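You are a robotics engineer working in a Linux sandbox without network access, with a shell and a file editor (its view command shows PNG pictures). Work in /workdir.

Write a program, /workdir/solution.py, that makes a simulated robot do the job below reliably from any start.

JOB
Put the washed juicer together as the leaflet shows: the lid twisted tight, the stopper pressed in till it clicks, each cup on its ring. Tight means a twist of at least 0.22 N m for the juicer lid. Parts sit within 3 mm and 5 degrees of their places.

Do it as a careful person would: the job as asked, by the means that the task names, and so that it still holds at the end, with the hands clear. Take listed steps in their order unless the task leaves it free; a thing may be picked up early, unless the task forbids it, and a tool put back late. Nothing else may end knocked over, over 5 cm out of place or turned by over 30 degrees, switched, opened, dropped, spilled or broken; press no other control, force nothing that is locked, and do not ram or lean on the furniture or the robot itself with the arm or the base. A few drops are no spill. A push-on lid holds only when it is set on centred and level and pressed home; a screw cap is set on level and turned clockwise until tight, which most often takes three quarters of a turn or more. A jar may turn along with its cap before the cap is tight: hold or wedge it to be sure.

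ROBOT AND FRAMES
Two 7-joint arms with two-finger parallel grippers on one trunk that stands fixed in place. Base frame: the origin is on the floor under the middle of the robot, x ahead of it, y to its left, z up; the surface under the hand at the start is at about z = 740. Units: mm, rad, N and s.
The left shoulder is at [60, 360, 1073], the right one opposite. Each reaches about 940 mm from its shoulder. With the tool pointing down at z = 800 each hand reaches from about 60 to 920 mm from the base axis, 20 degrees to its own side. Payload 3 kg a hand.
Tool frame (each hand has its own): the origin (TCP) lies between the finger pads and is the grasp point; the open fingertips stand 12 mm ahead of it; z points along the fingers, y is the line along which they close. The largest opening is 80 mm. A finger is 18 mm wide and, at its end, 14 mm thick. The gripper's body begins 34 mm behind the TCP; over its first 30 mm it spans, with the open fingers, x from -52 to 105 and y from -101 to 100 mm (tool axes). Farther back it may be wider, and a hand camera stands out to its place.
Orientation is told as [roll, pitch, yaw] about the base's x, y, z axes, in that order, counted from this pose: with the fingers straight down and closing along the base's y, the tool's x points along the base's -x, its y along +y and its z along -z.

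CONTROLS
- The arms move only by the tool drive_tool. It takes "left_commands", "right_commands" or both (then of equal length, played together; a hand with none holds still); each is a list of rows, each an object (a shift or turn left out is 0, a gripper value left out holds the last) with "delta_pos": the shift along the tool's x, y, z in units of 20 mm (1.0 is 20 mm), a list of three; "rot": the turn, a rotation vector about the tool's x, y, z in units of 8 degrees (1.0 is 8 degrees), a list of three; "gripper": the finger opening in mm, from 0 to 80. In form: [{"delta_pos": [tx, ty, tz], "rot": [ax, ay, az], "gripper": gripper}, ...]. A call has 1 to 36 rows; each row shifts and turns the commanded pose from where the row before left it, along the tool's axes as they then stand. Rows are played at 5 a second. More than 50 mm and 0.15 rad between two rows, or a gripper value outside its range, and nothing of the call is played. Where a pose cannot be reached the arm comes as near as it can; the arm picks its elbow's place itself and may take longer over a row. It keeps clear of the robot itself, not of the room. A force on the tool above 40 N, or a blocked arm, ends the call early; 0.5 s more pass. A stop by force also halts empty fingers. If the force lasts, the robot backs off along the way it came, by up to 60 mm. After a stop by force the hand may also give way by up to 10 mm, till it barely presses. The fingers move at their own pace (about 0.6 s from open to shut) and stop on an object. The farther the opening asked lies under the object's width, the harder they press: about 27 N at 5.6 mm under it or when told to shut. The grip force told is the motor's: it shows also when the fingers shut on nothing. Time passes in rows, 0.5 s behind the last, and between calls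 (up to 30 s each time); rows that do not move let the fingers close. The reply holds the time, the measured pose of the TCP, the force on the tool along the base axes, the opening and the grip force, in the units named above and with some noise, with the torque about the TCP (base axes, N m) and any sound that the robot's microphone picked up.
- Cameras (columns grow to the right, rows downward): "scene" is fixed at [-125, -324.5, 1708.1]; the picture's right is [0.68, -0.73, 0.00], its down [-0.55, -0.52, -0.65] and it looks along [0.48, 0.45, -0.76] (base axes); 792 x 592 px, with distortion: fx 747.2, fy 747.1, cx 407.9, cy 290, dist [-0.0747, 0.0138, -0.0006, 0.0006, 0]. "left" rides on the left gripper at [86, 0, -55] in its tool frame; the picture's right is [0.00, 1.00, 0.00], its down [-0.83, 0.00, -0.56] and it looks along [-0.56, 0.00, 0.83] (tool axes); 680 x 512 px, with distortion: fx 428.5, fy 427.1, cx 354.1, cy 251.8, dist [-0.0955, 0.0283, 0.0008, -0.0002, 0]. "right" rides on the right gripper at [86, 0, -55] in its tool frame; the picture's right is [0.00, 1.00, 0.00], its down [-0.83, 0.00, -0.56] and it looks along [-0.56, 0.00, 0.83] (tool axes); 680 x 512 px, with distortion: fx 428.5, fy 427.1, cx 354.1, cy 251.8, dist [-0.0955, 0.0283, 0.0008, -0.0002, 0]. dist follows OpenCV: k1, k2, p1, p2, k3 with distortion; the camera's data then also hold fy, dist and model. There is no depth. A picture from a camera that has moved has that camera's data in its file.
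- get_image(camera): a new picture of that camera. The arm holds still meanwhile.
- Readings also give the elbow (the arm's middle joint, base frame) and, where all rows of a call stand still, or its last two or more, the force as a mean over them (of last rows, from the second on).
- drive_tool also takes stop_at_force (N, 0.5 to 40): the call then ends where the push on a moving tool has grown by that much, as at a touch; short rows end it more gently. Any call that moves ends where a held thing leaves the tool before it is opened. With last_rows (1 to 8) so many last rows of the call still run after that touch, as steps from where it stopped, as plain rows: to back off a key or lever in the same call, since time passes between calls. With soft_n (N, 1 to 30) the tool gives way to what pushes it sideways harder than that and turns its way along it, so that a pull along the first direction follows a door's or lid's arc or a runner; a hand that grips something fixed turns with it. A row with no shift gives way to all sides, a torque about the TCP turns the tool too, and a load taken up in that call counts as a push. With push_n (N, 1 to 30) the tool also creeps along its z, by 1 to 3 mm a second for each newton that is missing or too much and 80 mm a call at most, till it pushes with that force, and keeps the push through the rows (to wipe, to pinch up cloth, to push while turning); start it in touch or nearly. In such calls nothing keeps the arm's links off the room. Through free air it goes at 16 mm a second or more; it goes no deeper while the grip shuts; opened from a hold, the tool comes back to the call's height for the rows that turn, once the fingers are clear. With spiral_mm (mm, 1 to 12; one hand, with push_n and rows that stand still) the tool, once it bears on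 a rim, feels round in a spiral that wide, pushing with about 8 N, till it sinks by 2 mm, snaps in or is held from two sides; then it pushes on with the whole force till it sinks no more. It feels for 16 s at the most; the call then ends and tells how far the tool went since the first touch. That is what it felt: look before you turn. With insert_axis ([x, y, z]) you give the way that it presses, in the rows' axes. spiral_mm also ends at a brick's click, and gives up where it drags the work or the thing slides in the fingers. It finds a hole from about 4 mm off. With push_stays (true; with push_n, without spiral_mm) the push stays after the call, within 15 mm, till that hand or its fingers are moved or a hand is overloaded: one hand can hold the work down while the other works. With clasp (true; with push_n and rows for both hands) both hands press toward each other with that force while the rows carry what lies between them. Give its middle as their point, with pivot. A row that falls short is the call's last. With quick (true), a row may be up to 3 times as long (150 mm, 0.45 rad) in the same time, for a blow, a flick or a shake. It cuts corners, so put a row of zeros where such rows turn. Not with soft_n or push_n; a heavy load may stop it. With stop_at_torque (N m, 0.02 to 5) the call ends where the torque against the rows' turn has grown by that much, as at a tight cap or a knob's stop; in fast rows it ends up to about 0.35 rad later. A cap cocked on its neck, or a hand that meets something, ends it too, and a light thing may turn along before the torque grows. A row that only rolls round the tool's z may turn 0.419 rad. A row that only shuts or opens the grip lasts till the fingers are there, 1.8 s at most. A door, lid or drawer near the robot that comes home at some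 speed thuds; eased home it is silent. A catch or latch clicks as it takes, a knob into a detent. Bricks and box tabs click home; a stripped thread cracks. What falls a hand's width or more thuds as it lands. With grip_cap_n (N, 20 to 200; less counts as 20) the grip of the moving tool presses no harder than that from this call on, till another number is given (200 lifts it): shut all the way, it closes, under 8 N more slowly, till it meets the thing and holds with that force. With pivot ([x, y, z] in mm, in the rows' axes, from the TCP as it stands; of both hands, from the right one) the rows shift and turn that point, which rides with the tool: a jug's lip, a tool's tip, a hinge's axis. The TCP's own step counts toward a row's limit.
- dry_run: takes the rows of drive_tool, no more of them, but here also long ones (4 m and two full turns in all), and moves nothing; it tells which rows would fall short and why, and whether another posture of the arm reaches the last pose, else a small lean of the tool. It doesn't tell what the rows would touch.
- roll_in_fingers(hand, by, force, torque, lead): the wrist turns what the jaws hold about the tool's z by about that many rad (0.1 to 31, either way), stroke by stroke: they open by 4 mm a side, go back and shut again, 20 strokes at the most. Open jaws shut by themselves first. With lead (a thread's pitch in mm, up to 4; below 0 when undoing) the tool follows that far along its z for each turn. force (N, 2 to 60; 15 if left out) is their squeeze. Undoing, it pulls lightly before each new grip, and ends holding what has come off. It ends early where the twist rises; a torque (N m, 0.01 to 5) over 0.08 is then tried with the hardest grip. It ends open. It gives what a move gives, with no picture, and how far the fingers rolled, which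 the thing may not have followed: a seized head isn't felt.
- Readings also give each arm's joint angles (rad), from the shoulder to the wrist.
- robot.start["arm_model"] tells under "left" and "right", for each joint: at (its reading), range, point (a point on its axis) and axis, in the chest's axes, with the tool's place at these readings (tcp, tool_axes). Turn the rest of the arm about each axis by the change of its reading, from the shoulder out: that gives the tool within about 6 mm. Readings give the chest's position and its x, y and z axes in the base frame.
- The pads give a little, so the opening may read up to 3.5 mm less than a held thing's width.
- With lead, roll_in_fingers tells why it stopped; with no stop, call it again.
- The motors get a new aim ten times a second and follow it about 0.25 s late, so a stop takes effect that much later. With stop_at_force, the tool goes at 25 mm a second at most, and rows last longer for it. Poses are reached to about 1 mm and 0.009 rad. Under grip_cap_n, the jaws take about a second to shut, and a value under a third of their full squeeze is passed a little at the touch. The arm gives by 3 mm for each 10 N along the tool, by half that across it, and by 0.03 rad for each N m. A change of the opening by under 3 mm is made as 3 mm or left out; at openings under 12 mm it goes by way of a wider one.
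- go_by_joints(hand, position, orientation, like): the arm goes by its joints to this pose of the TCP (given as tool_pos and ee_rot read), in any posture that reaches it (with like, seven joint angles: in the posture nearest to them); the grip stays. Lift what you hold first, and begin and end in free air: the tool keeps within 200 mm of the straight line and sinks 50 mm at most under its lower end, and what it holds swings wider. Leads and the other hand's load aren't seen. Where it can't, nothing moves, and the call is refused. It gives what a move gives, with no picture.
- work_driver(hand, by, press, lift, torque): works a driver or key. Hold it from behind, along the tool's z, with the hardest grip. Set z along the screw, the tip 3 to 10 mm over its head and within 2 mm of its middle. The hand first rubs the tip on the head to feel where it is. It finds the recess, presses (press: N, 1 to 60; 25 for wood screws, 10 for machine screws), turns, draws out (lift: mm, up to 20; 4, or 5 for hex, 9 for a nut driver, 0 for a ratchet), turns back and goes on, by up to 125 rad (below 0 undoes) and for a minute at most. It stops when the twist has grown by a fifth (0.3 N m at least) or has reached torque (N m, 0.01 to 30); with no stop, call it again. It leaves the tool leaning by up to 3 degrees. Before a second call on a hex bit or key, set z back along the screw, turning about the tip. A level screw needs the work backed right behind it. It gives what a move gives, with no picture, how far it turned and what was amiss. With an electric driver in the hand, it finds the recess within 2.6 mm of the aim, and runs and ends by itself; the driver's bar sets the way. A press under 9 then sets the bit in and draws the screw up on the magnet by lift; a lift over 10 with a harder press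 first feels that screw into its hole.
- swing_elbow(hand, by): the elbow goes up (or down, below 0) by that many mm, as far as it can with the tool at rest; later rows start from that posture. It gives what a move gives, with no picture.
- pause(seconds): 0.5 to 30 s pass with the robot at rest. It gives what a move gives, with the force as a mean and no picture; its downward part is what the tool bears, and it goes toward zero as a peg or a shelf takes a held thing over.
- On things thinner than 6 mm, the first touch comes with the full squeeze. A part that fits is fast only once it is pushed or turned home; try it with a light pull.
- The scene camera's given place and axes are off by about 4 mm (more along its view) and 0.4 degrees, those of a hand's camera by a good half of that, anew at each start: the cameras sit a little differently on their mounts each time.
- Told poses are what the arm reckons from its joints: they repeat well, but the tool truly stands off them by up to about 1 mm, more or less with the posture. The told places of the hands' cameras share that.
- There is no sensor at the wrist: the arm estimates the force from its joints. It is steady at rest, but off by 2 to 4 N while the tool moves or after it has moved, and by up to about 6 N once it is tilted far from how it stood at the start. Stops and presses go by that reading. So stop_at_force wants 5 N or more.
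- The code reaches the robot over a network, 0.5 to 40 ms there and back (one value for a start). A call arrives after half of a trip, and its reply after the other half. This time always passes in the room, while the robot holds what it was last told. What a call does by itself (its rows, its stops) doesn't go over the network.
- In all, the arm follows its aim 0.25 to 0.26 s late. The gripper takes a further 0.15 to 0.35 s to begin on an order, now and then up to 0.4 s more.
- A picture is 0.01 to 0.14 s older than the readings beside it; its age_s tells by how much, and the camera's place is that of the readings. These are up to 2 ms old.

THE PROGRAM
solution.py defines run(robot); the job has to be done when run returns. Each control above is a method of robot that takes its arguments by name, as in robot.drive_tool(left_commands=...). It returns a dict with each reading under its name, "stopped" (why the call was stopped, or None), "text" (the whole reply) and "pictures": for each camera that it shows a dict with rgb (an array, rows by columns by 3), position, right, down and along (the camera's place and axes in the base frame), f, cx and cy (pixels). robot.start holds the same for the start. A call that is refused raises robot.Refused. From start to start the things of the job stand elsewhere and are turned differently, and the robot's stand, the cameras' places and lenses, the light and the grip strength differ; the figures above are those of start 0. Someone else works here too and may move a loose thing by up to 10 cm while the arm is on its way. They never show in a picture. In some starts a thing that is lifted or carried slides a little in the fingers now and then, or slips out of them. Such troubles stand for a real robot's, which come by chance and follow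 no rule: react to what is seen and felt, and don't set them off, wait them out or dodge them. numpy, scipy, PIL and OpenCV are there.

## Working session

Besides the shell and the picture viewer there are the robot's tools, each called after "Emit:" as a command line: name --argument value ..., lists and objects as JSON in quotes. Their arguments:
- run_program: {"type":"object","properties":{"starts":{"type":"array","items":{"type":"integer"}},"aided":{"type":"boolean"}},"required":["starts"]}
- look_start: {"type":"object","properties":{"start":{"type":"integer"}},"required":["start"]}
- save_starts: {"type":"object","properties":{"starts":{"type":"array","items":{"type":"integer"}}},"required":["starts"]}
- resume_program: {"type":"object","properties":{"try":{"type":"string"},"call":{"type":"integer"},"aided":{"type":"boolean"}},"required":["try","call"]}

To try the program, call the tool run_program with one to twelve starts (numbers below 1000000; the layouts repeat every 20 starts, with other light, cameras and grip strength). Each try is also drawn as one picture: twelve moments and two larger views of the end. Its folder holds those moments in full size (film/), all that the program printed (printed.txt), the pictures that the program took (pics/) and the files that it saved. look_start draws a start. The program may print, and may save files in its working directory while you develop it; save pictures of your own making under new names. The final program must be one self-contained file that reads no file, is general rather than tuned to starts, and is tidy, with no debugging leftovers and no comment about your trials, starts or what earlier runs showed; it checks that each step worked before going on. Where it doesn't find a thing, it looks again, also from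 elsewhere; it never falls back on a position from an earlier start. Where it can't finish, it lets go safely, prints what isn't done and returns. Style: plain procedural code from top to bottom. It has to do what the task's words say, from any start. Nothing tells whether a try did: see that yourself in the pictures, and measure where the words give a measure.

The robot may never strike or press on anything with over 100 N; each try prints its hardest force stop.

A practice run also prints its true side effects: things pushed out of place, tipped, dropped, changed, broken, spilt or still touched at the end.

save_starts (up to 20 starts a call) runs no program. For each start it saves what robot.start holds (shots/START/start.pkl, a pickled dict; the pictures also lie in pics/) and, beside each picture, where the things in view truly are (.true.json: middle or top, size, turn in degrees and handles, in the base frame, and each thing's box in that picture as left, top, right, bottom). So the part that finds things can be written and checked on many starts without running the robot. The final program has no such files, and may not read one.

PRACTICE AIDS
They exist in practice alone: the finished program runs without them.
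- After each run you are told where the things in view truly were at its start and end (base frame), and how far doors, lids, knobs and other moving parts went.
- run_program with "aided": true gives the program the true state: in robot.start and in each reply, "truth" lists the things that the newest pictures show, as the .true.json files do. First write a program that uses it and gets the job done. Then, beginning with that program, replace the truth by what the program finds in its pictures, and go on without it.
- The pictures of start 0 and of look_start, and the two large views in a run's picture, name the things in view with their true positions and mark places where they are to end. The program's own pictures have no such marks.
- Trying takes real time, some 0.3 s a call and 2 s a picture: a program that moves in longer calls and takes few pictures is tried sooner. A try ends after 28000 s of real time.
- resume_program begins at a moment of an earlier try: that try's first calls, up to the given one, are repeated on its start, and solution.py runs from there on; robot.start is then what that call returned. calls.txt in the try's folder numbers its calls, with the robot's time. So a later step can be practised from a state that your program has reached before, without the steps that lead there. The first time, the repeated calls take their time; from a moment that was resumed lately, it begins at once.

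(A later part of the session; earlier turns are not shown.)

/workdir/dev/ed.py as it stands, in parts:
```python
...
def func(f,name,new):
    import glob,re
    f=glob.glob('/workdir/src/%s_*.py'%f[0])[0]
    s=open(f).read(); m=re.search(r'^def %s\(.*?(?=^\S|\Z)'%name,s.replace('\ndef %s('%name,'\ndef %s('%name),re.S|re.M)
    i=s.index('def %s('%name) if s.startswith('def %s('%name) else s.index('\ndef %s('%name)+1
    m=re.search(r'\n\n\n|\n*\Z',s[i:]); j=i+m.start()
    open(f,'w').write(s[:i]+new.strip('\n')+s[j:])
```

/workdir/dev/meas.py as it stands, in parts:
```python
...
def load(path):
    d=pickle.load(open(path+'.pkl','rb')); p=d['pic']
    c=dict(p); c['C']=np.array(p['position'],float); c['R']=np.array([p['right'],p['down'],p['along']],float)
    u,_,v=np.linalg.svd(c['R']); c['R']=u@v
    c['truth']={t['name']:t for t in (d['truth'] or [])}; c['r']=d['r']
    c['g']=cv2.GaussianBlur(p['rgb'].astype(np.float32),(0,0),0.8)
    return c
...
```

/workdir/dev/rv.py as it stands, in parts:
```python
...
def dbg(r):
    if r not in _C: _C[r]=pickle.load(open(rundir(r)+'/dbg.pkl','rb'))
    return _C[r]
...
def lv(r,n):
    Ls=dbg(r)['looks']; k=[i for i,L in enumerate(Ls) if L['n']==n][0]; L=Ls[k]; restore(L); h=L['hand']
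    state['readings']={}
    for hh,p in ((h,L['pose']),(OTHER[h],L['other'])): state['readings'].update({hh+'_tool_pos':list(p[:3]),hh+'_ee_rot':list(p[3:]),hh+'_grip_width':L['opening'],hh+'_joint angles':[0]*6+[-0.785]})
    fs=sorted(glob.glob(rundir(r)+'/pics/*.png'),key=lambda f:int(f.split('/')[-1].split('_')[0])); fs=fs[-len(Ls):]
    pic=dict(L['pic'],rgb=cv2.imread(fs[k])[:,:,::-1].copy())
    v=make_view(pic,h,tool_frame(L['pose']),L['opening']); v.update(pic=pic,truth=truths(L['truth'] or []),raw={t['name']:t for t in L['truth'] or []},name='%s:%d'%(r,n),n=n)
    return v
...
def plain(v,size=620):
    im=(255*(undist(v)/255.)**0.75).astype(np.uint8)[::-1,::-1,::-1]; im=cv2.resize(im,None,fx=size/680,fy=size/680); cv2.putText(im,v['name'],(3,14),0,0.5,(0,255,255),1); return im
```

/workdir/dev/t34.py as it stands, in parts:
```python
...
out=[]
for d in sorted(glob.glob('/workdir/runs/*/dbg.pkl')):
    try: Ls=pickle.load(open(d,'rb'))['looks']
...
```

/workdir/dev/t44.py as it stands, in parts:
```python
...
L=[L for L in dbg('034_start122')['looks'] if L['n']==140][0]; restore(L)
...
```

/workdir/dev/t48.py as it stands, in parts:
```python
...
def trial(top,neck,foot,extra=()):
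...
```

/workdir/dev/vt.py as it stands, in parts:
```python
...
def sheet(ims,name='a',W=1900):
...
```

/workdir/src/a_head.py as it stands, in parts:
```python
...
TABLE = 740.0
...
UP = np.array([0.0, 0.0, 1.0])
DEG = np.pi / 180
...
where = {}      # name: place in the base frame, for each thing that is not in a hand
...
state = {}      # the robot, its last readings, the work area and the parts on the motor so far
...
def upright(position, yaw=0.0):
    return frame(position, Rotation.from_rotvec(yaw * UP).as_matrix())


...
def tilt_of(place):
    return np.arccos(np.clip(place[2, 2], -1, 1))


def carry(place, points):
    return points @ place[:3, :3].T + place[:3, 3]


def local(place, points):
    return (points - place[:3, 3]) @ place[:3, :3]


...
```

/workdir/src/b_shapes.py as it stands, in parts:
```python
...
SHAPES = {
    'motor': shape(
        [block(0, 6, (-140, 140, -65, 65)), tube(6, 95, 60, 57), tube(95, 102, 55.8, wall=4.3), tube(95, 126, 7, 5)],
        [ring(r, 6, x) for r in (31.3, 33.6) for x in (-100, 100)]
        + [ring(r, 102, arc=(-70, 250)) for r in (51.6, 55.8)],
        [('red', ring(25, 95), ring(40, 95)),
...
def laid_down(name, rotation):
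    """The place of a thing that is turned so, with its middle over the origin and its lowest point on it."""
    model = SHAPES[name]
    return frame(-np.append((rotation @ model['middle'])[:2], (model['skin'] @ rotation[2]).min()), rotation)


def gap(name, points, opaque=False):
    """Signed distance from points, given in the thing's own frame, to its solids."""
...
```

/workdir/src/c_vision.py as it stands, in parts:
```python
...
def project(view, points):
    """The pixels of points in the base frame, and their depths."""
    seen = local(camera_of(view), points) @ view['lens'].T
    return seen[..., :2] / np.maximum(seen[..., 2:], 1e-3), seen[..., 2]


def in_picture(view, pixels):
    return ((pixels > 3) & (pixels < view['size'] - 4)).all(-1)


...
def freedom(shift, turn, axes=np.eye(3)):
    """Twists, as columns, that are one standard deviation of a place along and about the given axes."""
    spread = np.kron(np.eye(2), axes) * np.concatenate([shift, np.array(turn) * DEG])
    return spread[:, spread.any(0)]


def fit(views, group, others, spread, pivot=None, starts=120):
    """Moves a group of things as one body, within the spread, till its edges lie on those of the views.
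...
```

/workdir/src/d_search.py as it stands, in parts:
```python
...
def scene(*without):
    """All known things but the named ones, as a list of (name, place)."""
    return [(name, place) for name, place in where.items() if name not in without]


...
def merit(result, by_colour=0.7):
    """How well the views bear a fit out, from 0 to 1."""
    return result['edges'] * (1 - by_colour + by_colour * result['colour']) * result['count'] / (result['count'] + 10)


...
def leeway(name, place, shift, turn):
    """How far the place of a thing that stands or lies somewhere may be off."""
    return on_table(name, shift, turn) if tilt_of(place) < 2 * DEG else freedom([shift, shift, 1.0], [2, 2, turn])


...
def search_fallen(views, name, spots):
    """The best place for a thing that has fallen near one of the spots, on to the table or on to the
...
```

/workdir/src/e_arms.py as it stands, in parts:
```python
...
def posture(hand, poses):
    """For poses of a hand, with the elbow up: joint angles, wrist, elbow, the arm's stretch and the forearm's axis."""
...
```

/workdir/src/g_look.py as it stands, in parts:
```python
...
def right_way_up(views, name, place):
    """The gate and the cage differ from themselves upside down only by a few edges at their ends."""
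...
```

```bash
cd /workdir/dev; cat rv.py | head -80; cat t46.py; cat t68.py; cat drill2.py; cat ../src/c_*.py
```

```text
"""views from a logged run"""
import vt
from vt import *
exec(''.join(open(f).read() for f in sorted(glob.glob('/workdir/src/[e-z]_*.py'))), vars(vt))
from vt import *
_C={}
def rundir(r): return glob.glob('/workdir/runs/%s*'%r)[0]
def dbg(r):
    if r not in _C: _C[r]=pickle.load(open(rundir(r)+'/dbg.pkl','rb'))
    return _C[r]
def restore(L):
    import copy
    where.clear(); where.update(copy.deepcopy(L['where'])); held.clear(); held.update(copy.deepcopy(L['held'])); mount.clear(); mount.update(L['mount']); state['wall']=np.inf; state.update(copy.deepcopy(L['state']))
def lv(r,n):
    Ls=dbg(r)['looks']; k=[i for i,L in enumerate(Ls) if L['n']==n][0]; L=Ls[k]; restore(L); h=L['hand']
    state['readings']={}
    for hh,p in ((h,L['pose']),(OTHER[h],L['other'])): state['readings'].update({hh+'_tool_pos':list(p[:3]),hh+'_ee_rot':list(p[3:]),hh+'_grip_width':L['opening'],hh+'_joint angles':[0]*6+[-0.785]})
    fs=sorted(glob.glob(rundir(r)+'/pics/*.png'),key=lambda f:int(f.split('/')[-1].split('_')[0])); fs=fs[-len(Ls):]
    pic=dict(L['pic'],rgb=cv2.imread(fs[k])[:,:,::-1].copy())
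    v=make_view(pic,h,tool_frame(L['pose']),L['opening']); v.update(pic=pic,truth=truths(L['truth'] or []),raw={t['name']:t for t in L['truth'] or []},name='%s:%d'%(r,n),n=n)
    return v
def show(v,name,size=460,place=None,**k):
    if place is None: place=v['tool']@held[v['hand']][1] if v['hand'] in held and held[v['hand']][0]==name else where[name]
    return draw(v,[(name,place)],surroundings(name),size,**k)
def plain(v,size=620):
    im=(255*(undist(v)/255.)**0.75).astype(np.uint8)[::-1,::-1,::-1]; im=cv2.resize(im,None,fx=size/680,fy=size/680); cv2.putText(im,v['name'],(3,14),0,0.5,(0,255,255),1); return im
from rv import *
ims=[]
for a in sys.argv[1:]:
    r,n=a.split(':'); v=lv(r,int(n)); ims.append(plain(v,620))
sheet(ims,W=1900)
from rv import *
import re
def evaluate():
    rows=[]
    for d in sorted(glob.glob('/workdir/runs/03[89]*')):
        t=open(d+'/log.txt').read(); r=d.split('/')[-1]
        for n in sorted({int(m[1]) for m in re.finditer(r'(\d+)\s+\S+\s+fit strainer',t)})[:5]:
            v=lv(r,n); tr=v['raw'].get('juice strainer')
            if not tr: continue
            h=v['hand']
            if h in held: see_load(h,v); P=v['tool']@held[h][1]; k='load'; q=best_fit([v],'strainer',P,[freedom([.3]*3,[.1]*3)])[0]
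            else: q,P=best_fit([v],'strainer',where.get('strainer',seat('strainer')),[freedom([2,2,.5],[0,0,0])]); k='stand'
            rows.append((k,q,*(carry(P,31.75*UP)-tr['centre']),tilt_of(P)/DEG-tr['tilt']))
    for k in('stand','load'):
        a=np.array([r[1:] for r in rows if r[0]==k]); print(k,len(a),'mean',a.mean(0).round(2),'sd',a.std(0).round(2))
def fallen():
    for r,ns in [('040_start220',[227,230,233]),('040_start220',[239,242,245]),('040_start213',[456,459,462]),('040_start213',[466,471,479]),('040_start213',[268,271,274]),('040_start221',[269,272,275])]:
        Ns=[L['n'] for L in dbg(r)['looks']]; k=Ns.index(ns[-1]); vs=[lv(r,n) for n in Ns[k-2:k+1]]
        name='strainer' if ns[0]>400 or '220' in r else 'cage'; tr=[v['raw'] for v in vs if vt_full[name] in v['raw']][-1][vt_full[name]]; where.pop(name,None)
        spots=odd_spots(vs,name,np.array(tr['centre'][:2])-170,np.array(tr['centre'][:2])+170)
        q,P=search_fallen(vs,name,spots); x=fit(vs,[(name,P)],scene(name),leeway(name,P,1,1),carry(P,SHAPES[name]['middle']))
        print(r,ns,name,'q %.2f edges %.2f colour %.2f'%(q,x['edges'],x['colour']),(carry(P,SHAPES[name]['middle'])-tr['centre']).round(1),round(tilt_of(P)/DEG),tr['tilt'],'spot off',[round(np.linalg.norm(s[:2]-tr['centre'][:2])) for s in spots])
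vt_full={'strainer':'juice strainer','cage':'sweeper cage'}
fallen()

# ================= practice: topple parts on the table and pick them up again
def topple(name):
    R=_D['R']
    if name in _D['todo']:
        hand,pose=fetch(name); _D['todo'].remove(name); p=pose_of(hand); spots=free_spots(name)[:6]
        for k in range(300):
            g=spots[R.integers(len(spots))]
            P=unwound(hand,[[g[0],g[1],TABLE+R.uniform(130,220),0,R.choice([-1,1])*R.uniform(35,65)*DEG,R.uniform(-90,90)*DEG]])
            room,bey=clearance(hand,P,reading(hand,'grip_width')+25,scene(),pose_of(OTHER[hand]),held[hand])
            if room.min()>25 and bey[0]==0 and strain(hand,P)[0]<100 and clear_way(hand,P[0]): travel(hand,P[0]); break
        act('drive_tool',**{hand+'_commands':[{'gripper':min(reading(hand,'grip_width')+25,80)},{},{},{}]})
        _L('!!! DROPPED',name); check_hold(hand)
    hand,pose=fetch(name); look(hand); t=_D['T'][_FULL[name]]; print('fetched',name,'tilt',t['tilt'],'at call',_D['n'])
    set_aside(hand,False)
_SEATS=list(SEATS); _persist1=persist
def persist(step,*a):
    if step is survey: return _persist1(step)
    x=int(abs(state['robot'].start['right_tool_pos'][0])*10); _D['R']=np.random.default_rng(x+_SEED)
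    _D['todo']=[str(n) for n in _D['R'].choice(_DRILL,_COUNT,replace=False)]; print('topples',_D['todo'])
    for name in list(_D['todo']):
        if not _persist1(topple,name): print('FAILED',name); break
    raise SystemExit
# ---------------------------------------------------------------- pictures

LENS = frame([86, 0, -55], np.array([[0, 1, 0], [-0.8273, 0, -0.5618], [-0.5618, 0, 0.8273]]).T)
SECTORS = 8
COLOURS = ('red', 'orange', 'yellow', 'brown', 'tan', 'white', 'light', 'dark', 'plain')


def colour_maps(rgb):
    """A map with one bit for each of COLOURS, from a picture in which the lit table has the value 1."""
    hue, sat, value = cv2.split(cv2.cvtColor(rgb, cv2.COLOR_RGB2HSV))
    hue, shade = (hue + 60) % 360 - 60, min(np.median(value[:350]), 1)
    maps = dict(red=(abs(hue) < 11) & (sat > 0.3), orange=(abs(hue - 25) < 10) & (sat > 0.62),
                yellow=(abs(hue - 50) < 12) & (sat > 0.5), brown=(abs(hue - 19) < 8) & (sat > 0.28) & (value < 1.3),
                tan=(abs(hue - 31) < 7) & (abs(sat - 0.45) < 0.18), white=(sat < 0.28) & (value > 1.1 * shade),
                light=(sat < 0.25) & (value > 0.9 * shade), dark=(sat < 0.35) & (value < 0.78),
                plain=(sat < 0.2) & (value > 0.55 * shade) & (value < 1.25))
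    return sum(maps[colour].astype(np.uint16) << bit for bit, colour in enumerate(COLOURS))


def find_edges(rgb):
    """Edge points to a fraction of a pixel and, for each sector of direction, a map of the nearest one."""
    dx, dy = cv2.Sobel(rgb, cv2.CV_32F, 1, 0), cv2.Sobel(rgb, cv2.CV_32F, 0, 1)
    xx, yy, xy = (dx * dx).mean(2), (dy * dy).mean(2), (dx * dy).mean(2)
    angle = 0.5 * np.arctan2(2 * xy, xx - yy)
    size = np.sqrt((xx + yy + np.hypot(xx - yy, 2 * xy)) / 2)
    noise = max(np.median(size), 2.0)
    slopes = [(8 * size * f(angle)).astype(np.int16) for f in (np.cos, np.sin)]
    rows, cols = np.nonzero(cv2.Canny(*slopes, 8 * 1.7 * noise, 8 * 3.3 * noise, L2gradient=True))
    points, angle = np.stack([cols, rows], 1).astype(np.float32), angle[rows, cols]
    normal = np.stack([np.cos(angle), np.sin(angle)], 1)
    a, b, c = [map_coordinates(size, (points + k * normal).T[::-1], order=1, mode='nearest') for k in (-1, 0, 1)]
    points += normal * np.clip(0.5 * (a - c) / np.minimum(a - 2 * b + c, -1e-3), -0.7, 0.7)[:, None]
    nearest = np.zeros((SECTORS, *size.shape), np.uint16)
    for sector in range(SECTORS):
        chosen = np.nonzero(abs(wrap(angle - sector * np.pi / SECTORS, np.pi)) < 20 * DEG)[0]
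        if len(chosen):
            others = np.ones(size.shape, np.uint8)
            others[rows[chosen], cols[chosen]] = 0
            labels = cv2.distanceTransformWithLabels(others, cv2.DIST_L2, 5, labelType=cv2.DIST_LABEL_PIXEL)[1]
            nearest[sector] = chosen[labels - 1]
    return np.vstack([points, [[-99, -99]]]).astype(np.float32), nearest


def make_view(picture, hand, tool, opening):
    """What is kept of a picture: its edges and colours without distortion, and where it was taken."""
    lens = np.array([[picture['f'], 0, picture['cx']], [0, picture['fy'], picture['cy']], [0, 0, 1]])
    size = picture['rgb'].shape[1::-1]
    maps = cv2.initUndistortRectifyMap(lens, np.array(picture['dist']), None, lens, size, cv2.CV_32F)
    rgb = cv2.remap(picture['rgb'].astype(np.float32), *maps, cv2.INTER_CUBIC, None, cv2.BORDER_REPLICATE)
    rgb = cv2.GaussianBlur(rgb, (0, 0), 0.8)
    points, nearest = find_edges(rgb)
    greys = state.setdefault('greys', {}).setdefault(hand, [])
    greys.append(np.median(rgb[:350], (0, 1)))
    fingers = [('finger', tool @ upright([0, side * opening / 2, 0], (1 - side) * np.pi / 2)) for side in (1, -1)]
    return dict(hand=hand, tool=tool, lens=lens, size=np.array(size), points=points, nearest=nearest,
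                colours=colour_maps(np.maximum(rgb, 0) / np.median(greys[:8], 0)), fingers=fingers)


def camera_of(view):
    return view['tool'] @ LENS @ mount.get(view['hand'], np.eye(4))


def project(view, points):
    """The pixels of points in the base frame, and their depths."""
    seen = local(camera_of(view), points) @ view['lens'].T
    return seen[..., :2] / np.maximum(seen[..., 2:], 1e-3), seen[..., 2]


def in_picture(view, pixels):
    return ((pixels > 3) & (pixels < view['size'] - 4)).all(-1)


def cell(view, pixels):
    """Row and column of the pixels."""
    index = np.clip(pixels + 0.5, 0, view['size'] - 1).astype(np.intp)
    return index[..., 1], index[..., 0]


def sector_of(normals):
    return np.round(np.arctan2(normals[..., 1], normals[..., 0]) * SECTORS / np.pi).astype(np.intp) % SECTORS


def normals_of(view, points, tangents):
    along = unit(project(view, points + 0.1 * tangents)[0] - project(view, points)[0])
    return along[..., ::-1] * [-1, 1]


def in_sight(view, points, scene):
    """Which points lie in the picture with nothing of the scene, a list of (name, place), before them."""
    eye = camera_of(view)[:3, 3]
    free = in_picture(view, project(view, points)[0])
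    rays, length = unit(eye - points), np.linalg.norm(eye - points, axis=1)
    for name, place in scene + view['fingers']:
        middle, reach = carry(place, SHAPES[name]['middle']), SHAPES[name]['reach']
        closest = ((middle - points) * rays).sum(1)
        chord = np.sqrt(np.maximum(reach ** 2 - ((middle - points) ** 2).sum(1) + closest ** 2, 0))
        first, last = np.maximum(closest - chord, 1.5), np.minimum(closest + chord, length)
        hit = np.nonzero(free & (last > first))[0]
        if len(hit):
            steps = first[hit, None] + (last - first)[hit, None] * np.linspace(0, 1, 64) ** 1.3
            path = local(place, points[hit, None] + steps[..., None] * rays[hit, None])
            free[hit] = gap(name, path.astype(np.float32), True).min(1) > (1.0 if name == 'finger' else -0.3)
    return free


def edges_from(eye, name, place):
    """The edges of a thing as seen from the eye: points and tangents in the base frame."""
    eye, model = local(place, eye), SHAPES[name]
    edges = [model['edges']]
    cones = [(*s['low'], s['z'][0], *s['high'], s['z'][1], s['x']) for s in model['solids'] if 'x' in s]
    for r0, z0, r1, z1, x in cones if tilt_of(place) > FALLEN else model['flanks']:
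        cosine = (r0 + (r1 - r0) / (z1 - z0) * (eye[2] - z0)) / max(np.hypot(eye[0] - x, eye[1]), 1e-6)
        for side in (1, -1) if abs(cosine) < 0.9 else ():
            out = heading(np.arctan2(eye[1], eye[0] - x) + side * np.arccos(cosine))
            edges.append(line(r0 * out + [x, 0, z0], r1 * out + [x, 0, z1]))
    edges = np.vstack(edges)
    return carry(place, edges[:, :3]), edges[:, 3:] @ place[:3, :3].T


def paint_of(name, place):
    """The colours of a thing, each with its points in the base frame."""
    paint = SHAPES[name]['coat' if tilt_of(place) > FALLEN else 'paint']
    return [(COLOURS.index(colour), carry(place, spots)) for colour, spots in paint]


def pixel_rates(view, points, pivot):
    """How the pixels of points change with each of the six parts of a twist about the pivot."""
    moves = [0.1 * axis + 0 * points for axis in np.eye(3)]
    moves += [np.cross(1e-3 * axis, points - pivot) for axis in np.eye(3)]
    rates = np.stack([project(view, points + move)[0] - project(view, points)[0] for move in moves], -1)
    return rates / np.repeat([0.1, 1e-3], 3)


def expected(view, group, others, pivot):
    """What the view should show of a group of things: its edges and its coloured points."""
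    eye = camera_of(view)[:3, 3]
    points, tangents = map(np.vstack, zip(*[edges_from(eye, *thing) for thing in group]))
    paint = [entry for thing in group for entry in paint_of(*thing)]
    colours = np.concatenate([np.full(len(spots), colour) for colour, spots in paint])
    spots = np.vstack([spots for _, spots in paint])
    free = in_sight(view, np.vstack([points, spots]), group + others)
    edge_free, spot_free = free[:len(points)], free[len(points):]
    points, spots = points[edge_free], spots[spot_free]
    pixels, depth = project(view, points)
    normals = normals_of(view, points, tangents[edge_free])
    return dict(view=view, pixels=pixels, normals=normals, sectors=sector_of(normals),
                rates=pixel_rates(view, points, pivot), slack=np.hypot(0.8, 0.25 * view['lens'][0, 0] / depth),
                colours=colours[spot_free], spots=project(view, spots)[0], spot_rates=pixel_rates(view, spots, pivot))


def misses(model, twists):
    """For each twist: the way from each expected edge point to the nearest edge, across it and in all."""
    view = model['view']
    pixels = model['pixels'] + np.tensordot(twists, model['rates'], (1, 2))
    way = view['points'][view['nearest'][(model['sectors'], *cell(view, pixels))]] - pixels
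    across = (way * model['normals']).sum(-1)
    return across, np.maximum(abs(across), np.linalg.norm(way, axis=-1) - 1.0)


def colours_met(model, twists):
    """For each twist: how many of the expected coloured points show their colour."""
    view, pixels = model['view'], model['spots'] + np.tensordot(twists, model['spot_rates'], (1, 2))
    return (view['colours'][cell(view, pixels)] >> model['colours'] & 1).sum(1)


def freedom(shift, turn, axes=np.eye(3)):
    """Twists, as columns, that are one standard deviation of a place along and about the given axes."""
    spread = np.kron(np.eye(2), axes) * np.concatenate([shift, np.array(turn) * DEG])
    return spread[:, spread.any(0)]


def fit(views, group, others, spread, pivot=None, starts=120):
    """Moves a group of things as one body, within the spread, till its edges lie on those of the views.
    Gives the motion, the shares of its edges and colours that the views bear out, and the edges' count."""
    pivot = group[0][1][:3, 3] if pivot is None else pivot
    motion, best, size = np.eye(4), np.zeros(spread.shape[1]), spread.shape[1]
    for scatter, widths in ((1.2, (4, 3, 2, 1.5, 1, 1)), (0.25, (2, 1.5, 1, 1, 1))):
        moved = [(name, motion @ place) for name, place in group]
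        models = [expected(view, moved, others, carry(motion, pivot)) for view in views]
        models = [model for model in models if len(model['pixels']) > 5]
        count = sum(len(model['pixels']) for model in models)
        if not models:
            return dict(motion=motion, edges=0.0, colour=0.0, count=0, models=[])
        weight = min(0.5, 8 / count ** 0.5)
        tries = scatter * rng.standard_normal((starts if scatter > 1 else starts // 4, size))
        tries[0] = 0
        for width in widths:
            normal, pull = np.eye(size), -(best + tries)
            for model in models:
                rates = np.einsum('ni,nij->nj', model['normals'], model['rates']) @ spread
                across, apart = misses(model, tries @ spread.T)
                slack = width * model['slack']
                trust = weight * np.exp(-0.5 * (apart / slack) ** 2) / model['slack'] ** 2
                normal = normal + np.tensordot(trust, rates[:, :, None] * rates[:, None], 1)
                pull = pull + (trust * across) @ rates
            tries = tries + np.linalg.solve(normal, pull[..., None])[..., 0]
        twists = tries @ spread.T
        edges = sum(np.exp(-0.5 * (misses(m, twists)[1] / m['slack']) ** 2).sum(1) for m in models)
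        colour = sum(colours_met(m, twists) for m in models)
        k = np.argmax(weight * (edges + 0.3 * colour) - 0.5 * ((best + tries) ** 2).sum(1))
        best, motion = best + tries[k], shifted(twists[k], carry(motion, pivot)) @ motion
    spots = sum(len(model['spots']) for model in models)
    return dict(motion=motion, edges=edges[k] / count, colour=(colour[k] + 0.5) / (spots + 1), count=count,
                models=models, twist=twists[k])
```

```bash
cd /workdir/dev; export OMP_NUM_THREADS=1 OPENBLAS_NUM_THREADS=1; python - <<'E'
from rv import *
ims=[]
for r,n in (('041_start223',399),('041_start225',312)):
    Ns=[L['n'] for L in dbg(r)['looks']]; k=max(i for i,x in enumerate(Ns) if x<=n)
    for m in Ns[k-2:k+1]: ims.append(plain(lv(r,m),620))
sheet(ims,W=1900)
E
```

```text
(no output)
```

View /workdir/pics/a.png

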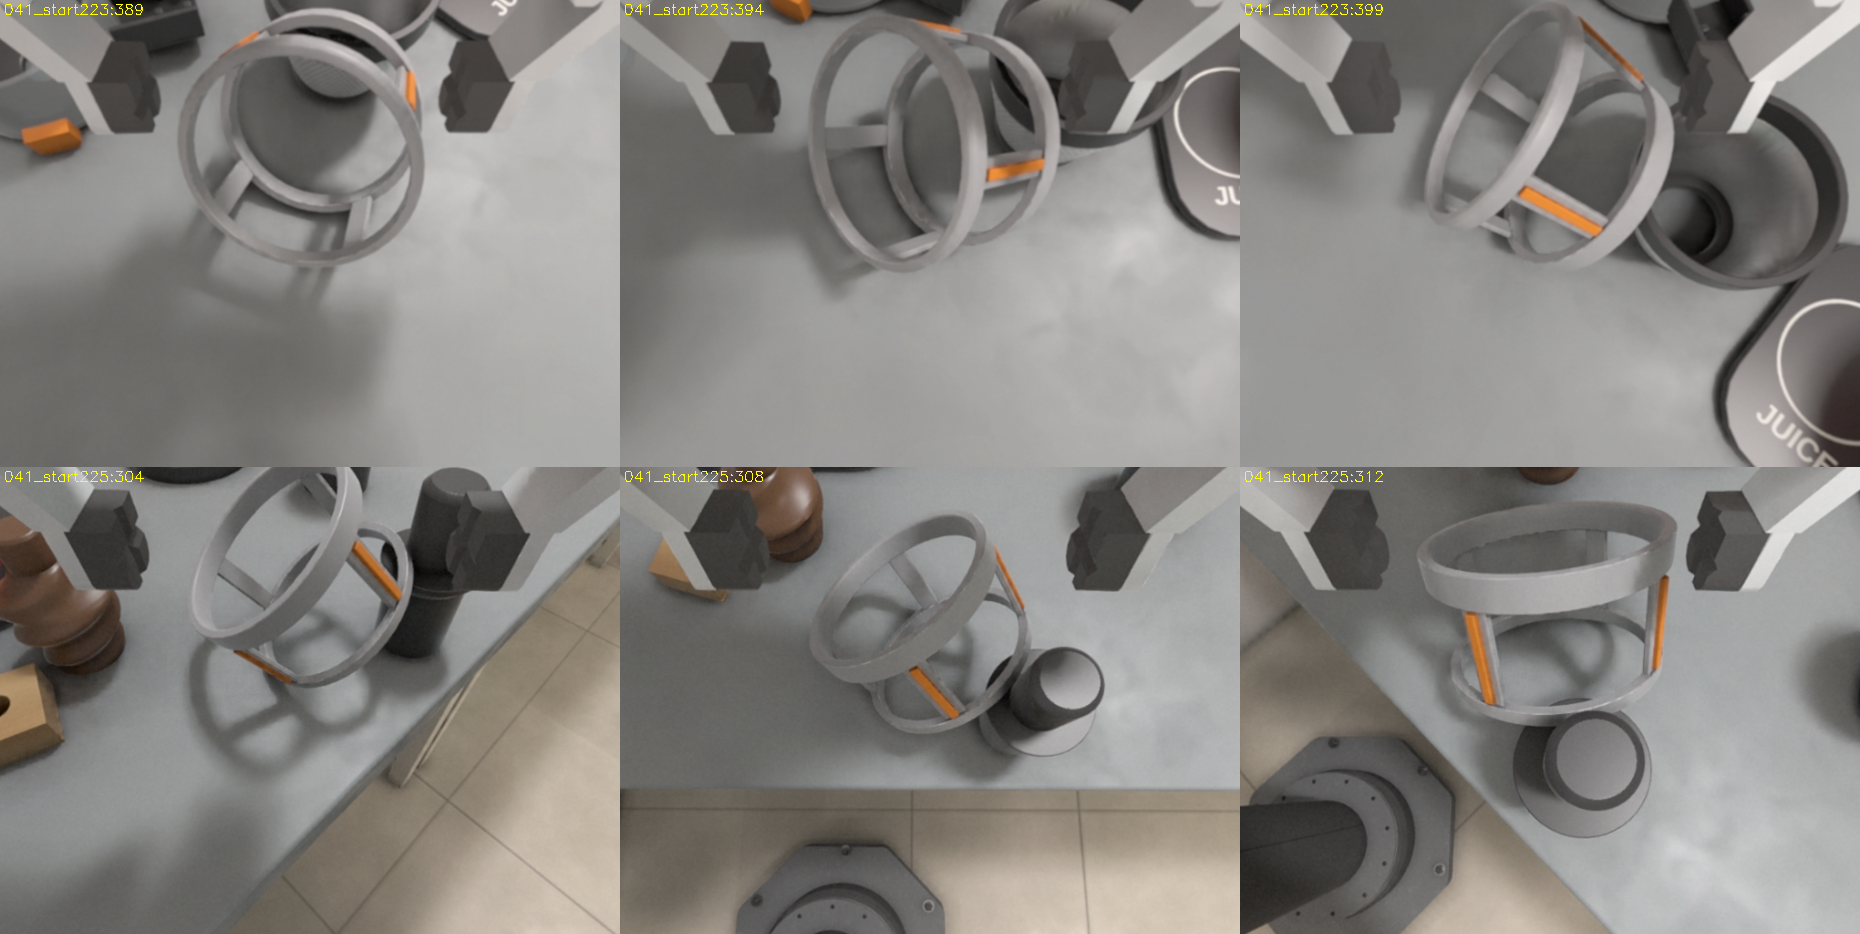

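```bash
cd /workdir/dev; export OMP_NUM_THREADS=1 OPENBLAS_NUM_THREADS=1; cat ed.py; cat > _e.py <<'E'
from ed import *
func('d','search_fallen','''def search_fallen(views, name, spots, leaning=False):
    """The best place for a thing that has fallen near one of the spots, on to the table or on to the
    plate of the motor, and how well the views bear it out. One that leans on another may have any tilt."""
    model, found = SHAPES[name], [(0.0, None)]
    sides = np.arange(0, model['period'] or 1e-3, 45 * DEG)
    rests = [(tilt * np.sin(side), tilt * np.cos(side)) for tilt in range(15, 180, 25) for side in sides]
    for spot in spots:
        on_plate = gap('motor', local(where['motor'], spot + 3 * UP)) < 0
        spot = spot + 6 * UP * on_plate
        near = [view for view in views if in_picture(view, project(view, spot + 10 * UP)[0])][:5]
        for rest in rests if leaning else model['rests'] + [(0, 0)] * int(on_plate):
            lying = laid_down(name, Rotation.from_rotvec(np.array([*rest, 0]) * DEG).as_matrix())
            turns, trials = model['period'] or rest[1] % 180, []
            spread = freedom([model['reach'] / 4] * 2 + [1 + 4 * leaning], [8 * leaning] * 2 + [8 * bool(turns)])
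            for yaw in np.arange(0, 360 if turns else 1, 20) * DEG:
                place = upright(spot, yaw) @ lying
                result = fit(near, [(name, place)], scene(name), spread, carry(place, model['middle']), starts=48)
                trials.append((merit(result), result['motion'] @ place))
            for _, place in sorted(trials, key=lambda trial: -trial[0])[:2]:
                middle = carry(place, model['middle'])
                result = fit(near, [(name, place)], scene(name), leeway(name, place, 3, 4), middle)
                found.append((merit(result), result['motion'] @ place))
    return max(found, key=lambda entry: entry[0])
''')
E
python _e.py; cat > t70.py <<'E'
from rv import *
import time
for r,n,spot in (('041_start223',399,(479,320)),('041_start225',312,(424,-163)),('041_start225',386,(427,-168)),('041_start223',466,(340,-167)),('041_start223',607,(504,-187)),('041_start223',731,(345,-61))):
    Ns=[L['n'] for L in dbg(r)['looks']]; k=max(i for i,x in enumerate(Ns) if x<=n)
    vs=[lv(r,m) for m in Ns[k-2:k+1]]; name='cage'; where.pop(name,None)
    trs=[v['raw']['sweeper cage'] for v in vs if 'sweeper cage' in v['raw']]; tr=trs[-1] if trs else dict(centre=np.zeros(3),tilt=-1)
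    t=time.time(); q,P=search_fallen(vs,name,[np.array([*spot,TABLE])],True)
    q2,P2=right_way_up(vs,name,P)
    print(r,n,'q %.2f'%q,(carry(P,SHAPES[name]['middle'])-tr['centre']).round(1),round(tilt_of(P)/DEG),tr['tilt'],'rwu %.2f'%q2,round(tilt_of(P2)/DEG),'%.0fs'%(time.time()-t))
E
python t70.py
```

```text
def sub(f,a,b):
    import glob
    f=glob.glob('/workdir/src/%s_*.py'%f[0])[0]
    s=open(f).read(); assert s.count(a)==1,(f,a,s.count(a)); open(f,'w').write(s.replace(a,b))
def func(f,name,new):
    import glob,re
    f=glob.glob('/workdir/src/%s_*.py'%f[0])[0]
    s=open(f).read(); m=re.search(r'^def %s\(.*?(?=^\S|\Z)'%name,s.replace('\ndef %s('%name,'\ndef %s('%name),re.S|re.M)
    i=s.index('def %s('%name) if s.startswith('def %s('%name) else s.index('\ndef %s('%name)+1
    m=re.search(r'\n\n\n|\n*\Z',s[i:]); j=i+m.start()
    open(f,'w').write(s[:i]+new.strip('\n')+s[j:])
041_start223 399 q 0.43 [ 0.5 -0.4 -0.4] 128 128 rwu 0.49 128 13s
041_start225 312 q 0.54 [ 0.6 -0.2  0.9] 40 40 rwu 0.55 40 13s
041_start225 386 q 0.56 [ 0.5 -0.1  0.6] 40 40 rwu 0.57 40 15s
041_start223 466 q 0.36 [-145.7 -472.5  -19.5] 177 128 rwu 0.36 176 18s
041_start223 607 q 0.26 [  11.8 -490.9  -19.3] 155 128 rwu 0.26 155 16s
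041_start223 731 q 0.35 [-145.1 -365.9  -25.5] 178 128 rwu 0.36 179 18s
```

```bash
cd /workdir/dev; export OMP_NUM_THREADS=1 OPENBLAS_NUM_THREADS=1; cat > t71.py <<'E'
import glob,re,pickle,numpy as np
from rv import *
FULL={'strainer':'juice strainer','cage':'sweeper cage'}
for d in sorted(glob.glob('/workdir/runs/*')):
    try: t=open(d+'/log.txt').read()
    except: continue
    if 'DROPPED' in t: continue
    ev=re.findall(r'(\d+)\s+(\S+) !!! (\S+) the ([a-z ]+) is not in the',t)
    if not ev: continue
    try: D=pickle.load(open(d+'/dbg.pkl','rb'))
    except: continue
    for n,tm,fn,name in ev:
        n=int(n); tr=None; mot=None
        for L in D['looks']:
            for x in L['truth'] or []:
                if 'motor' in x['name']: mot=x
                if n<L['n']<n+25 and name in x['name'] and tr is None and 'ring' not in x['name'].replace('seal',''): tr=x
                if n<L['n']<n+25 and name=='seal' and 'seal' in x['name'] and tr is None: tr=x
        s='?' if tr is None else 'z %.0f tilt %.0f from motor %.0f'%(tr['centre'][2],tr.get('tilt',0),np.linalg.norm(np.array(tr['centre'][:2])-mot['centre'][:2]) if mot else -1)
        print(d.split('/')[-1],n,fn,name,s)
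E
python t71.py 2>&1 | tail -70
```

```text
016_start28 87 take seal z 746 tilt 0 from motor 191
017_start21 169 take strainer z 772 tilt 0 from motor 280
017_start23 341 travel gate z 756 tilt 0 from motor 184
017_start23 341 set_aside gate z 756 tilt 0 from motor 184
017_start23 341 recover gate z 756 tilt 0 from motor 184
020_start42 68 travel bowl z 765 tilt 0 from motor 210
020_start42 91 take bowl z 765 tilt 0 from motor 212
020_start42 114 take bowl z 765 tilt 0 from motor 212
020_start42 276 travel auger z 777 tilt 0 from motor 199
020_start57 215 travel auger z 767 tilt 78 from motor 316
026_start57 626 take hopper ?
033_start105 148 travel seal z 746 tilt 0 from motor 267
033_start105 193 travel seal z 746 tilt 0 from motor 283
033_start105 651 travel juice cup z 768 tilt 88 from motor 143
033_start112 140 take seal z 746 tilt 0 from motor 314
034_start122 126 travel seal z 746 tilt 0 from motor 105
034_start124 464 travel pusher z 764 tilt 84 from motor 343
034_start131 491 travel pusher z 764 tilt 84 from motor 217
035_start137 191 take strainer z 772 tilt 0 from motor 221
035_start137 428 travel stopper z 751 tilt 90 from motor 330
035_start140 104 take seal z 746 tilt 0 from motor 336
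036_start145 173 travel seal z 746 tilt 0 from motor 270
038_start204 105 travel seal z 746 tilt 0 from motor 214
038_start204 146 take seal z 746 tilt 0 from motor 214
038_start205 515 travel hopper z 762 tilt 0 from motor 420
038_start207 119 take seal z 746 tilt 0 from motor 205
```

```bash
cd /workdir/dev; export OMP_NUM_THREADS=1 OPENBLAS_NUM_THREADS=1; cat t63.py; grep -n '^ *26[0-9] ' ../runs/041_start222/log.txt | cut -c1-260 | head -30; grep -A3 -B12 'left hand was stopped' ../runs/041_start223/log.txt | cut -c1-260
```

```text
from rv import *
v=lv('039_start219',395)
print({k:p[:3,3].round().tolist() for k,p in where.items()}, state['area'], state['built'])
where['gate']=upright([292.1,-326.1,TABLE],v['raw']['pulp gate']['yaw']*DEG)
goals=[]
def lf(hand,pose): goals.append((hand,pose)); 
vt.look_from=lf
vt.views_of(np.array([292.1,-326.1,TABLE]),SHAPES['gate']['reach']+np.array([60,90,120,170,230]))
for h,g in goals:
    print(h,g[:3].round(),(g[3:]/DEG).round(),strain(h,g[None]),posture(h,g)[0].round(2), len(list(routes(h,g))))
h,g=goals[0]
s=pose_of(h); print(s, strain(h,s[None]),posture(h,s)[0].round(2))
for z in (g[2],900,1010):
    a,b=[np.array([*p[:2],z,*p[3:]]) for p in (s,g)]
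    P=np.vstack([between(s,a,15,.12),between(a,b,15,.12),between(b,g,15,.12)])
    print(z,smooth(h,P),np.isfinite(strain(h,P)).all(),abs(np.diff(posture(h,P)[0],axis=0)).max())
    room,bey=clearance(h,P,80,scene(),pose_of(OTHER[h]))
    print(dict(zip(['table','other']+list(where),room.min(0).round())),bey.max())
248: 260  363.9    fit strainer q 0.62 moved [-0.0, 0.6, 0.4] yaw -0.1 tilt 76.6 ERR [0.2, 0.4, -0.4] yaw 0.0 truetilt 76 age 0
249: 261  364.8      . l 1 [528.7, 511.3, 774.7] [-0.1, -8.4, 72.5] F [0.9, -0.2, -2.2] Tz -0.15 w 75.9 0.0 el 6 ey 427 q13 [-0.31, -0.03]  
250: 262  365.5      . l 1 [528.7, 511.2, 774.8] [-0.1, -8.4, 72.5] F [0.9, -0.6, -2.1] Tz -0.13 w 75.9 0.1 el 6 ey 427 q13 [-0.31, -0.03]  
251: 263  367.8      . l 3 [528.4, 510.9, 774.9] [-0.6, -8.4, 72.6] F [0.1, 0.0, -0.9] Tz -0.21 w 56.4 31.9 el 5 ey 428 q13 [-0.32, -0.03]  
252: 264  368.9      . l 3 [528.5, 511.2, 804.8] [-0.1, -8.4, 72.6] F [-0.1, 0.9, -2.5] Tz -0.2 w 56.4 31.7 el 1 ey 423 q13 [-0.35, 0.01]  
253: 264  368.9 set_aside left
254: 264  368.9 travel left
255: 264  368.9 !!! travel no clear way for the left hand
256: 264  368.9 recover
257: 265  375.8      . l 5 [528.8, 510.6, 865.4] [-0.1, -8.4, 72.6] F [0.9, -0.1, -2.0] Tz -0.19 w 56.4 31.6 el 5 ey 407 q13 [-0.38, 0.07]  
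258: 265  375.8 set_aside left
259: 265  375.8 travel left
260: 265  375.8 !!! travel no clear way for the left hand
261: 265  375.8 recover
262: 266  383.0      . l 5 [528.6, 511.3, 925.4] [-0.1, -8.4, 72.5] F [-0.8, 0.0, -2.1] Tz -0.27 w 56.4 32.1 el 2 ey 389 q13 [-0.39, 0.09]  
263: 266  383.0 set_aside left
264: 266  383.0 travel left
265: 266  383.0 !!! travel no clear way for the left hand
266: 266  383.0 recover
267: 267  390.7      . l 5 [529.5, 511.5, 985.6] [-0.1, -8.4, 72.5] F [-0.9, 1.5, -1.3] Tz -0.33 w 56.4 32.0 el 2 ey 374 q13 [-0.38, 0.09]  
268: 267  390.7 set_aside left
269: 267  390.7 travel left
270: 267  390.7 !!! travel no clear way for the left hand
271: 267  390.7 recover
272: 268  397.5      . l 4 [529.3, 511.8, 1045.1] [-0.1, -8.4, 72.5] F [-0.6, -0.7, -2.1] Tz 0.07 w 56.4 32.2 el 5 ey 363 q13 [-0.37, 0.08]  
273: 268  397.5 set_aside left
274: 268  397.5 travel left
275: 268  397.5 !!! travel no clear way for the left hand
276: 268  397.5 recover
277: 269  403.3      . l 5 [529.7, 512.6, 1105.3] [-0.1, -8.4, 72.5] F [0.3, 0.6, -1.2] Tz -0.17 w 56.4 31.5 el 11 ey 352 q13 [-0.42, 0.14]  
 236  348.9      . l 2 [419.4, 182.3, 826.9] [-0.3, 31.2, 59.9] F [-2.0, -0.6, 0.7] Tz 0.15 w 23.5 0.1 el 28 ey 342 q13 [-0.12, 0.44]  
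 237  351.4      . l 10 [407.5, 162.1, 788.1] [-0.3, 31.2, 60.4] F [-2.6, 0.8, 0.1] Tz 0.34 w 23.5 0.0 el 49 ey 338 q13 [-0.09, 0.47]  
 238  351.4    fit strainer q 0.64 moved [-0.1, 0.3, 0.5] yaw -0.1 tilt 75.4 ERR [-0.1, -0.2, 0.7] yaw 0.0 truetilt 76 age 0
 239  352.4      . l 1 [407.4, 162.9, 789.6] [0.2, 30.4, 60.8] F [-2.3, 0.8, -0.7] Tz 0.32 w 23.5 0.0 el 47 ey 336 q13 [-0.08, 0.46]  
 240  354.0      . l 3 [407.4, 162.8, 789.3] [0.1, 30.3, 60.8] F [-2.2, 1.0, -0.8] Tz 0.32 w 3.9 31.3 el 47 ey 336 q13 [-0.08, 0.46]  
 241  355.1      . l 3 [407.0, 163.0, 819.2] [0.2, 30.3, 60.8] F [-2.1, 0.2, -2.3] Tz 0.21 w 3.9 31.3 el 31 ey 334 q13 [-0.08, 0.47]  
 241  355.1 set_aside left
 241  355.1 travel left
 243  357.9      . l 5 [407.4, 164.3, 928.9] [-0.5, 0.3, 60.9] F [-2.1, 0.8, -1.5] Tz -0.03 w 3.9 30.9 el 40 ey 316 q13 [-0.01, 0.56]  
 244  361.9      . l 17 [600.7, 196.1, 929.3] [-0.1, -0.2, -60.0] F [-2.6, -0.1, -0.7] Tz 0.09 w 3.9 31.2 el 32 ey 346 q13 [-0.13, 0.43]  
 245  364.3      . l 7 [598.5, 190.1, 858.7] [0.7, -41.1, -61.3] F [0.1, 0.6, -1.9] Tz 0.12 w 3.9 30.9 el 198 ey 494 q13 [-0.85, 1.1]  the left forearm leant on something, up to 100 N | hardest press of base, trunk or arm so far: 53 N | stops so far: 1 | stopp
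 246  367.0      . l 11 [601.2, 197.0, 929.2] [-0.3, -0.4, -60.1] F [-2.2, 0.8, -2.8] Tz 0.11 w 3.9 30.8 el 30 ey 344 q13 [-0.11, 0.41]  the left forearm leant on something, up to 13 N | hardest press of base, trunk or arm so far: 53 N | stops so far: 1
 246  367.0 !!! travel the left hand was stopped on its way
 246  367.0 recover
 247  370.0      . l 5 [600.5, 197.1, 989.0] [-0.3, -0.5, -60.1] F [-2.0, -0.1, -2.7] Tz 0.08 w 3.9 30.9 el 18 ey 341 q13 [-0.12, 0.42]  hardest press of base, trunk or arm so far: 53 N | stops so far: 1
 247  370.0 set_aside left
```

```bash
cd /workdir/dev; export OMP_NUM_THREADS=1 OPENBLAS_NUM_THREADS=1; grep -E '^ *24[3-9] ' ../runs/041_start223/log.txt | cut -c1-900; cat ../runs/041_start223/printed.txt | tail -20 | cut -c1-600; cat wrap.py | head -80; python - <<'E'
from rv import *
v=lv('041_start223',238)
print({k:p[:3,3].round().tolist() for k,p in where.items()}, state['area'], state['wall'])
for p in ([598.5, 190.1, 858.7,0.7*DEG, -41.1*DEG, -61.3*DEG],[600.7, 196.1, 929.3,0,0,-60*DEG],[600,196,900,0,-20*DEG,-60*DEG],[600,196,900,0,-30*DEG,-60*DEG]):
    j,w,e,s,a=posture('left',np.array(p)); print(j.round(2),w.round(),e.round(),s.round())
E
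```

```text
 243  357.9      . l 5 [407.4, 164.3, 928.9] [-0.5, 0.3, 60.9] F [-2.1, 0.8, -1.5] Tz -0.03 w 3.9 30.9 el 40 ey 316 q13 [-0.01, 0.56]  
 244  361.9      . l 17 [600.7, 196.1, 929.3] [-0.1, -0.2, -60.0] F [-2.6, -0.1, -0.7] Tz 0.09 w 3.9 31.2 el 32 ey 346 q13 [-0.13, 0.43]  
 245  364.3      . l 7 [598.5, 190.1, 858.7] [0.7, -41.1, -61.3] F [0.1, 0.6, -1.9] Tz 0.12 w 3.9 30.9 el 198 ey 494 q13 [-0.85, 1.1]  the left forearm leant on something, up to 100 N | hardest press of base, trunk or arm so far: 53 N | stops so far: 1 | stopped in row 7 (left hand): 
 246  367.0      . l 11 [601.2, 197.0, 929.2] [-0.3, -0.4, -60.1] F [-2.2, 0.8, -2.8] Tz 0.11 w 3.9 30.8 el 30 ey 344 q13 [-0.11, 0.41]  the left forearm leant on something, up to 13 N | hardest press of base, trunk or arm so far: 53 N | stops so far: 1
 246  367.0 !!! travel the left hand was stopped on its way
 246  367.0 recover
 247  370.0      . l 5 [600.5, 197.1, 989.0] [-0.3, -0.5, -60.1] F [-2.0, -0.1, -2.7] Tz 0.08 w 3.9 30.9 el 18 ey 341 q13 [-0.12, 0.42]  hardest press of base, trunk or arm so far: 53 N | stops so far: 1
 247  370.0 set_aside left
 247  370.0 travel left
 249  373.4      . l 7 [479.6, 346.2, 989.3] [-0.1, -44.9, -74.7] F [-0.9, -0.1, -2.0] Tz 0.21 w 2.8 30.9 el 4 ey 359 q13 [-0.27, 0.05]  hardest press of base, trunk or arm so far: 53 N | stops so far: 1
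topples ['bowl', 'strainer', 'cage']
Trouble: the bowl is not in the left hand
fetched bowl tilt 1 at call 121
Trouble: the strainer is not in the left hand
Trouble: the left hand was stopped on its way
Trouble: the strainer is not where it was
fetched strainer tilt 0 at call 302
Trouble: the cage is not in the left hand
Trouble: the cage is not in the left hand
Trouble: the cage is not where it was
Trouble: the cage is not where it was
Trouble: the cage is not to be seen
Trouble twice: the cage is not to be seen
stopped at None
calls 987 looks 210 cpu 494


# ================= development wrapper
import pickle as _pk, copy as _cp, time as _tm, traceback as _tb
_FULL={'motor':'juicer motor','leaflet':'juicer leaflet','block':'stopper block','hopper':'feed hopper','bowl':'juicer bowl','seal':'shaft seal','gate':'pulp gate','stopper':'spout stopper','auger':'juicer auger','cage':'sweeper cage','strainer':'juice strainer','lid':'juicer lid','pulp cup':'pulp cup','pusher':'food pusher','juice cup':'juice cup'}
_D=dict(T={},n=0,looks=[],log=open('log.txt','w'),snaps={})
def _L(*a): print('%4d %6.1f'%(_D['n'],state['readings'].get('time',0)),*a,file=_D['log'],flush=True)
def _snap(): return _cp.deepcopy(dict(where=where,held=held,mount=mount,state={k:v for k,v in state.items() if k not in('robot','readings')}))
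def _act(control,**k):
    _D['n']+=1
    r=_act0(control,**k)
    for t in r.get('truth') or []: _D['T'][t['name']]=dict(t,n=_D['n'])
    if control=='get_image':
        h=k['camera']; p=r['pictures'][h]
        _D['looks'].append(dict(n=_D['n'],hand=h,pose=pose_of(h),opening=reading(h,'grip_width'),pic={a:b for a,b in p.items() if a!='rgb'},truth=r.get('truth'),other=pose_of(OTHER[h]),**_snap()))
    else:
        ex=' | '.join(l for l in r['text'].split('\n') if not l.startswith(('time','left_','right_','chest','left joints','right joints','truth')))
        for h in HANDS:
            if h+'_commands' in k or k.get('hand')==h:
                p=pose_of(h); _L('     .',h[0],len(k.get(h+'_commands',[])),p[:3].round(1).tolist(),(p[3:]/DEG).round(1).tolist(),'F',r[h+'_ft_force'],'Tz',r[h+'_wrist_torque'][2],'w',r[h+'_grip_width'],r[h+'_finger_force'],'el',round(np.linalg.norm(r[h+'_elbow']-posture(h,p)[2])),'ey',round(r[h+'_elbow'][1]),'q13',np.round(r[h+'_joint angles'][0:3:2],2).tolist(),'J' if control=='go_by_joints' else '',ex[:150])
    return r
_act0=act; act=_act
def in_reach(hand,poses):
    _D['n']+=1; rows=[row for row in rows_through(hand, poses, 150, 0.5) if row]; t=state['robot'].dry_run(**{hand+'_commands':rows[:36]})['text']
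    if 'fall short' in t: _L('   dry run refused',hand,poses[-1].round(1).tolist(),t[:200].replace('\n',' '))
    return 'fall short' not in t
def _true(name,place):
    t=_D['T'].get(_FULL.get(name))
    if not t or place is None: return ''
    c=carry(place,np.array([-2.7,-3.3,0] if name=='bowl' else [0,0,0.])+SHAPES[name]['height']/2*UP); per=SHAPES[name]['period']
    return 'ERR %s yaw %.1f truetilt %s age %d'%((c-t['centre']).round(1).tolist(),wrap(yaw_of(place)-t['yaw']*DEG,per)/DEG if per else 0,t['tilt'],_D['n']-t['n'])
_best_fit0=best_fit
def best_fit(view,name,place,spreads,pivot=None):
    r=_best_fit0(view,name,place,spreads,pivot)
    _L('   fit',name,'q %.2f'%r[0],'moved',(r[1]-place)[:3,3].round(1).tolist(),'yaw %.1f'%(wrap(yaw_of(r[1])-yaw_of(place))/DEG),'tilt %.1f'%(tilt_of(r[1])/DEG),_true(name,r[1]))
    return r
_search0=search
def search(views,name,*a):
    r=_search0(views,name,*a); _L('   search',name,'q %.2f'%r[0],None if r[1] is None else r[1][:2,3].round(1).tolist(),_true(name,r[1])); return r
_search_fallen0=search_fallen
def search_fallen(views,name,spots):
    t=_tm.process_time(); r=_search_fallen0(views,name,spots); _L('   fallen',name,'q %.2f'%r[0],None if r[1] is None else 'tilt %.0f'%(tilt_of(r[1])/DEG),_true(name,r[1]),'spots',[s[:2].round().tolist() for s in spots],'cpu %.0f'%(_tm.process_time()-t)); return r
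def _trace(fn):
    f=globals()[fn]
    def g(*a,**k):
        _L(fn,*[x for x in a if isinstance(x,(str,tuple))])
        try: return f(*a,**k)
        except Trouble as e:
            if not hasattr(e,'told'):
                e.told=1; _L('!!!',fn,e); _D.setdefault('msgs',[]).append(str(e))
                if 'to be seen' in str(e) and _D['msgs'].count(str(e))>1: print('Trouble twice:',e); raise SystemExit
            raise
    g.__name__=fn; globals()[fn]=g
for _f in _TRACE: _trace(_f)
_persist0=persist
def _save(): _pk.dump(dict(looks=_D['looks'],snaps=_D['snaps']),open('dbg.pkl','wb'))
def persist(step,*a):
    tag=' '.join([step.__name__,*a])
    if _D.get('skip'):
        if tag!=_D['skip']: return True
        _D['skip']=None; s=_RESUME_STATE; where.update(s['where']); held.update(s['held']); mount.update(s['mount']); state.update(s['state']); state.setdefault('blocked',[])
        if 'left_tool_pos' not in state['readings']: act('pause',seconds=0.5)
    if tag==_STOP: raise SystemExit
    _D['snaps'][tag]=dict(_snap(),n=_D['n']); _L('=====',tag,'cpu %.0f'%_tm.process_time())
    r=_persist0(step,*a); _save(); return r
_run0=run
def run(robot):
    _D['skip']=_RESUME; _D['n']=_RESUME_STATE['n'] if _RESUME else 0
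    try: _run0(robot)
    except SystemExit: print('stopped at',_STOP)
    except Exception: print(_tb.format_exc()[-900:])
    finally: _save()
    print('calls',_D['n'],'looks',len(_D['looks']),'cpu %.0f'%_tm.process_time())
{'motor': [518.0, 47.0, 740.0], 'leaflet': [807.0, 57.0, 741.0], 'block': [385.0, 50.0, 740.0], 'hopper': [642.0, -343.0, 740.0], 'seal': [317.0, 69.0, 740.0], 'gate': [741.0, -212.0, 740.0], 'stopper': [625.0, 106.0, 740.0], 'cage': [413.0, 297.0, 740.0], 'lid': [333.0, -154.0, 740.0], 'pulp cup': [606.0, -157.0, 740.0], 'pusher': [480.0, -261.0, 740.0], 'juice cup': [564.0, 513.0, 740.0], 'auger': [476.0, -349.0, 740.0], 'bowl': [637.0, 371.0, 740.0], 'strainer': [344.0, 127.0, 766.0]} (np.float64(567.4762759250367), -470, np.float64(931.3396957650141)) 590.9285069201122
[ 0.27  0.35  0.    2.26  1.62  0.48 -2.29] [ 494.  238. 1052.] [ 239.  310. 1342.] 451.0
[ 0.29  0.24  0.    2.15 -0.    0.75 -0.75] [ 516.  222. 1136.] [ 208.  315. 1361.] 481.0
[ 0.29  0.24  0.    2.3   0.64  0.41 -1.32] [ 480.  233. 1087.] [ 210.  315. 1360.] 440.0
[ 0.3   0.24  0.    2.31  1.09  0.39 -1.74] [ 479.  231. 1087.] [ 210.  314. 1360.] 439.0
```

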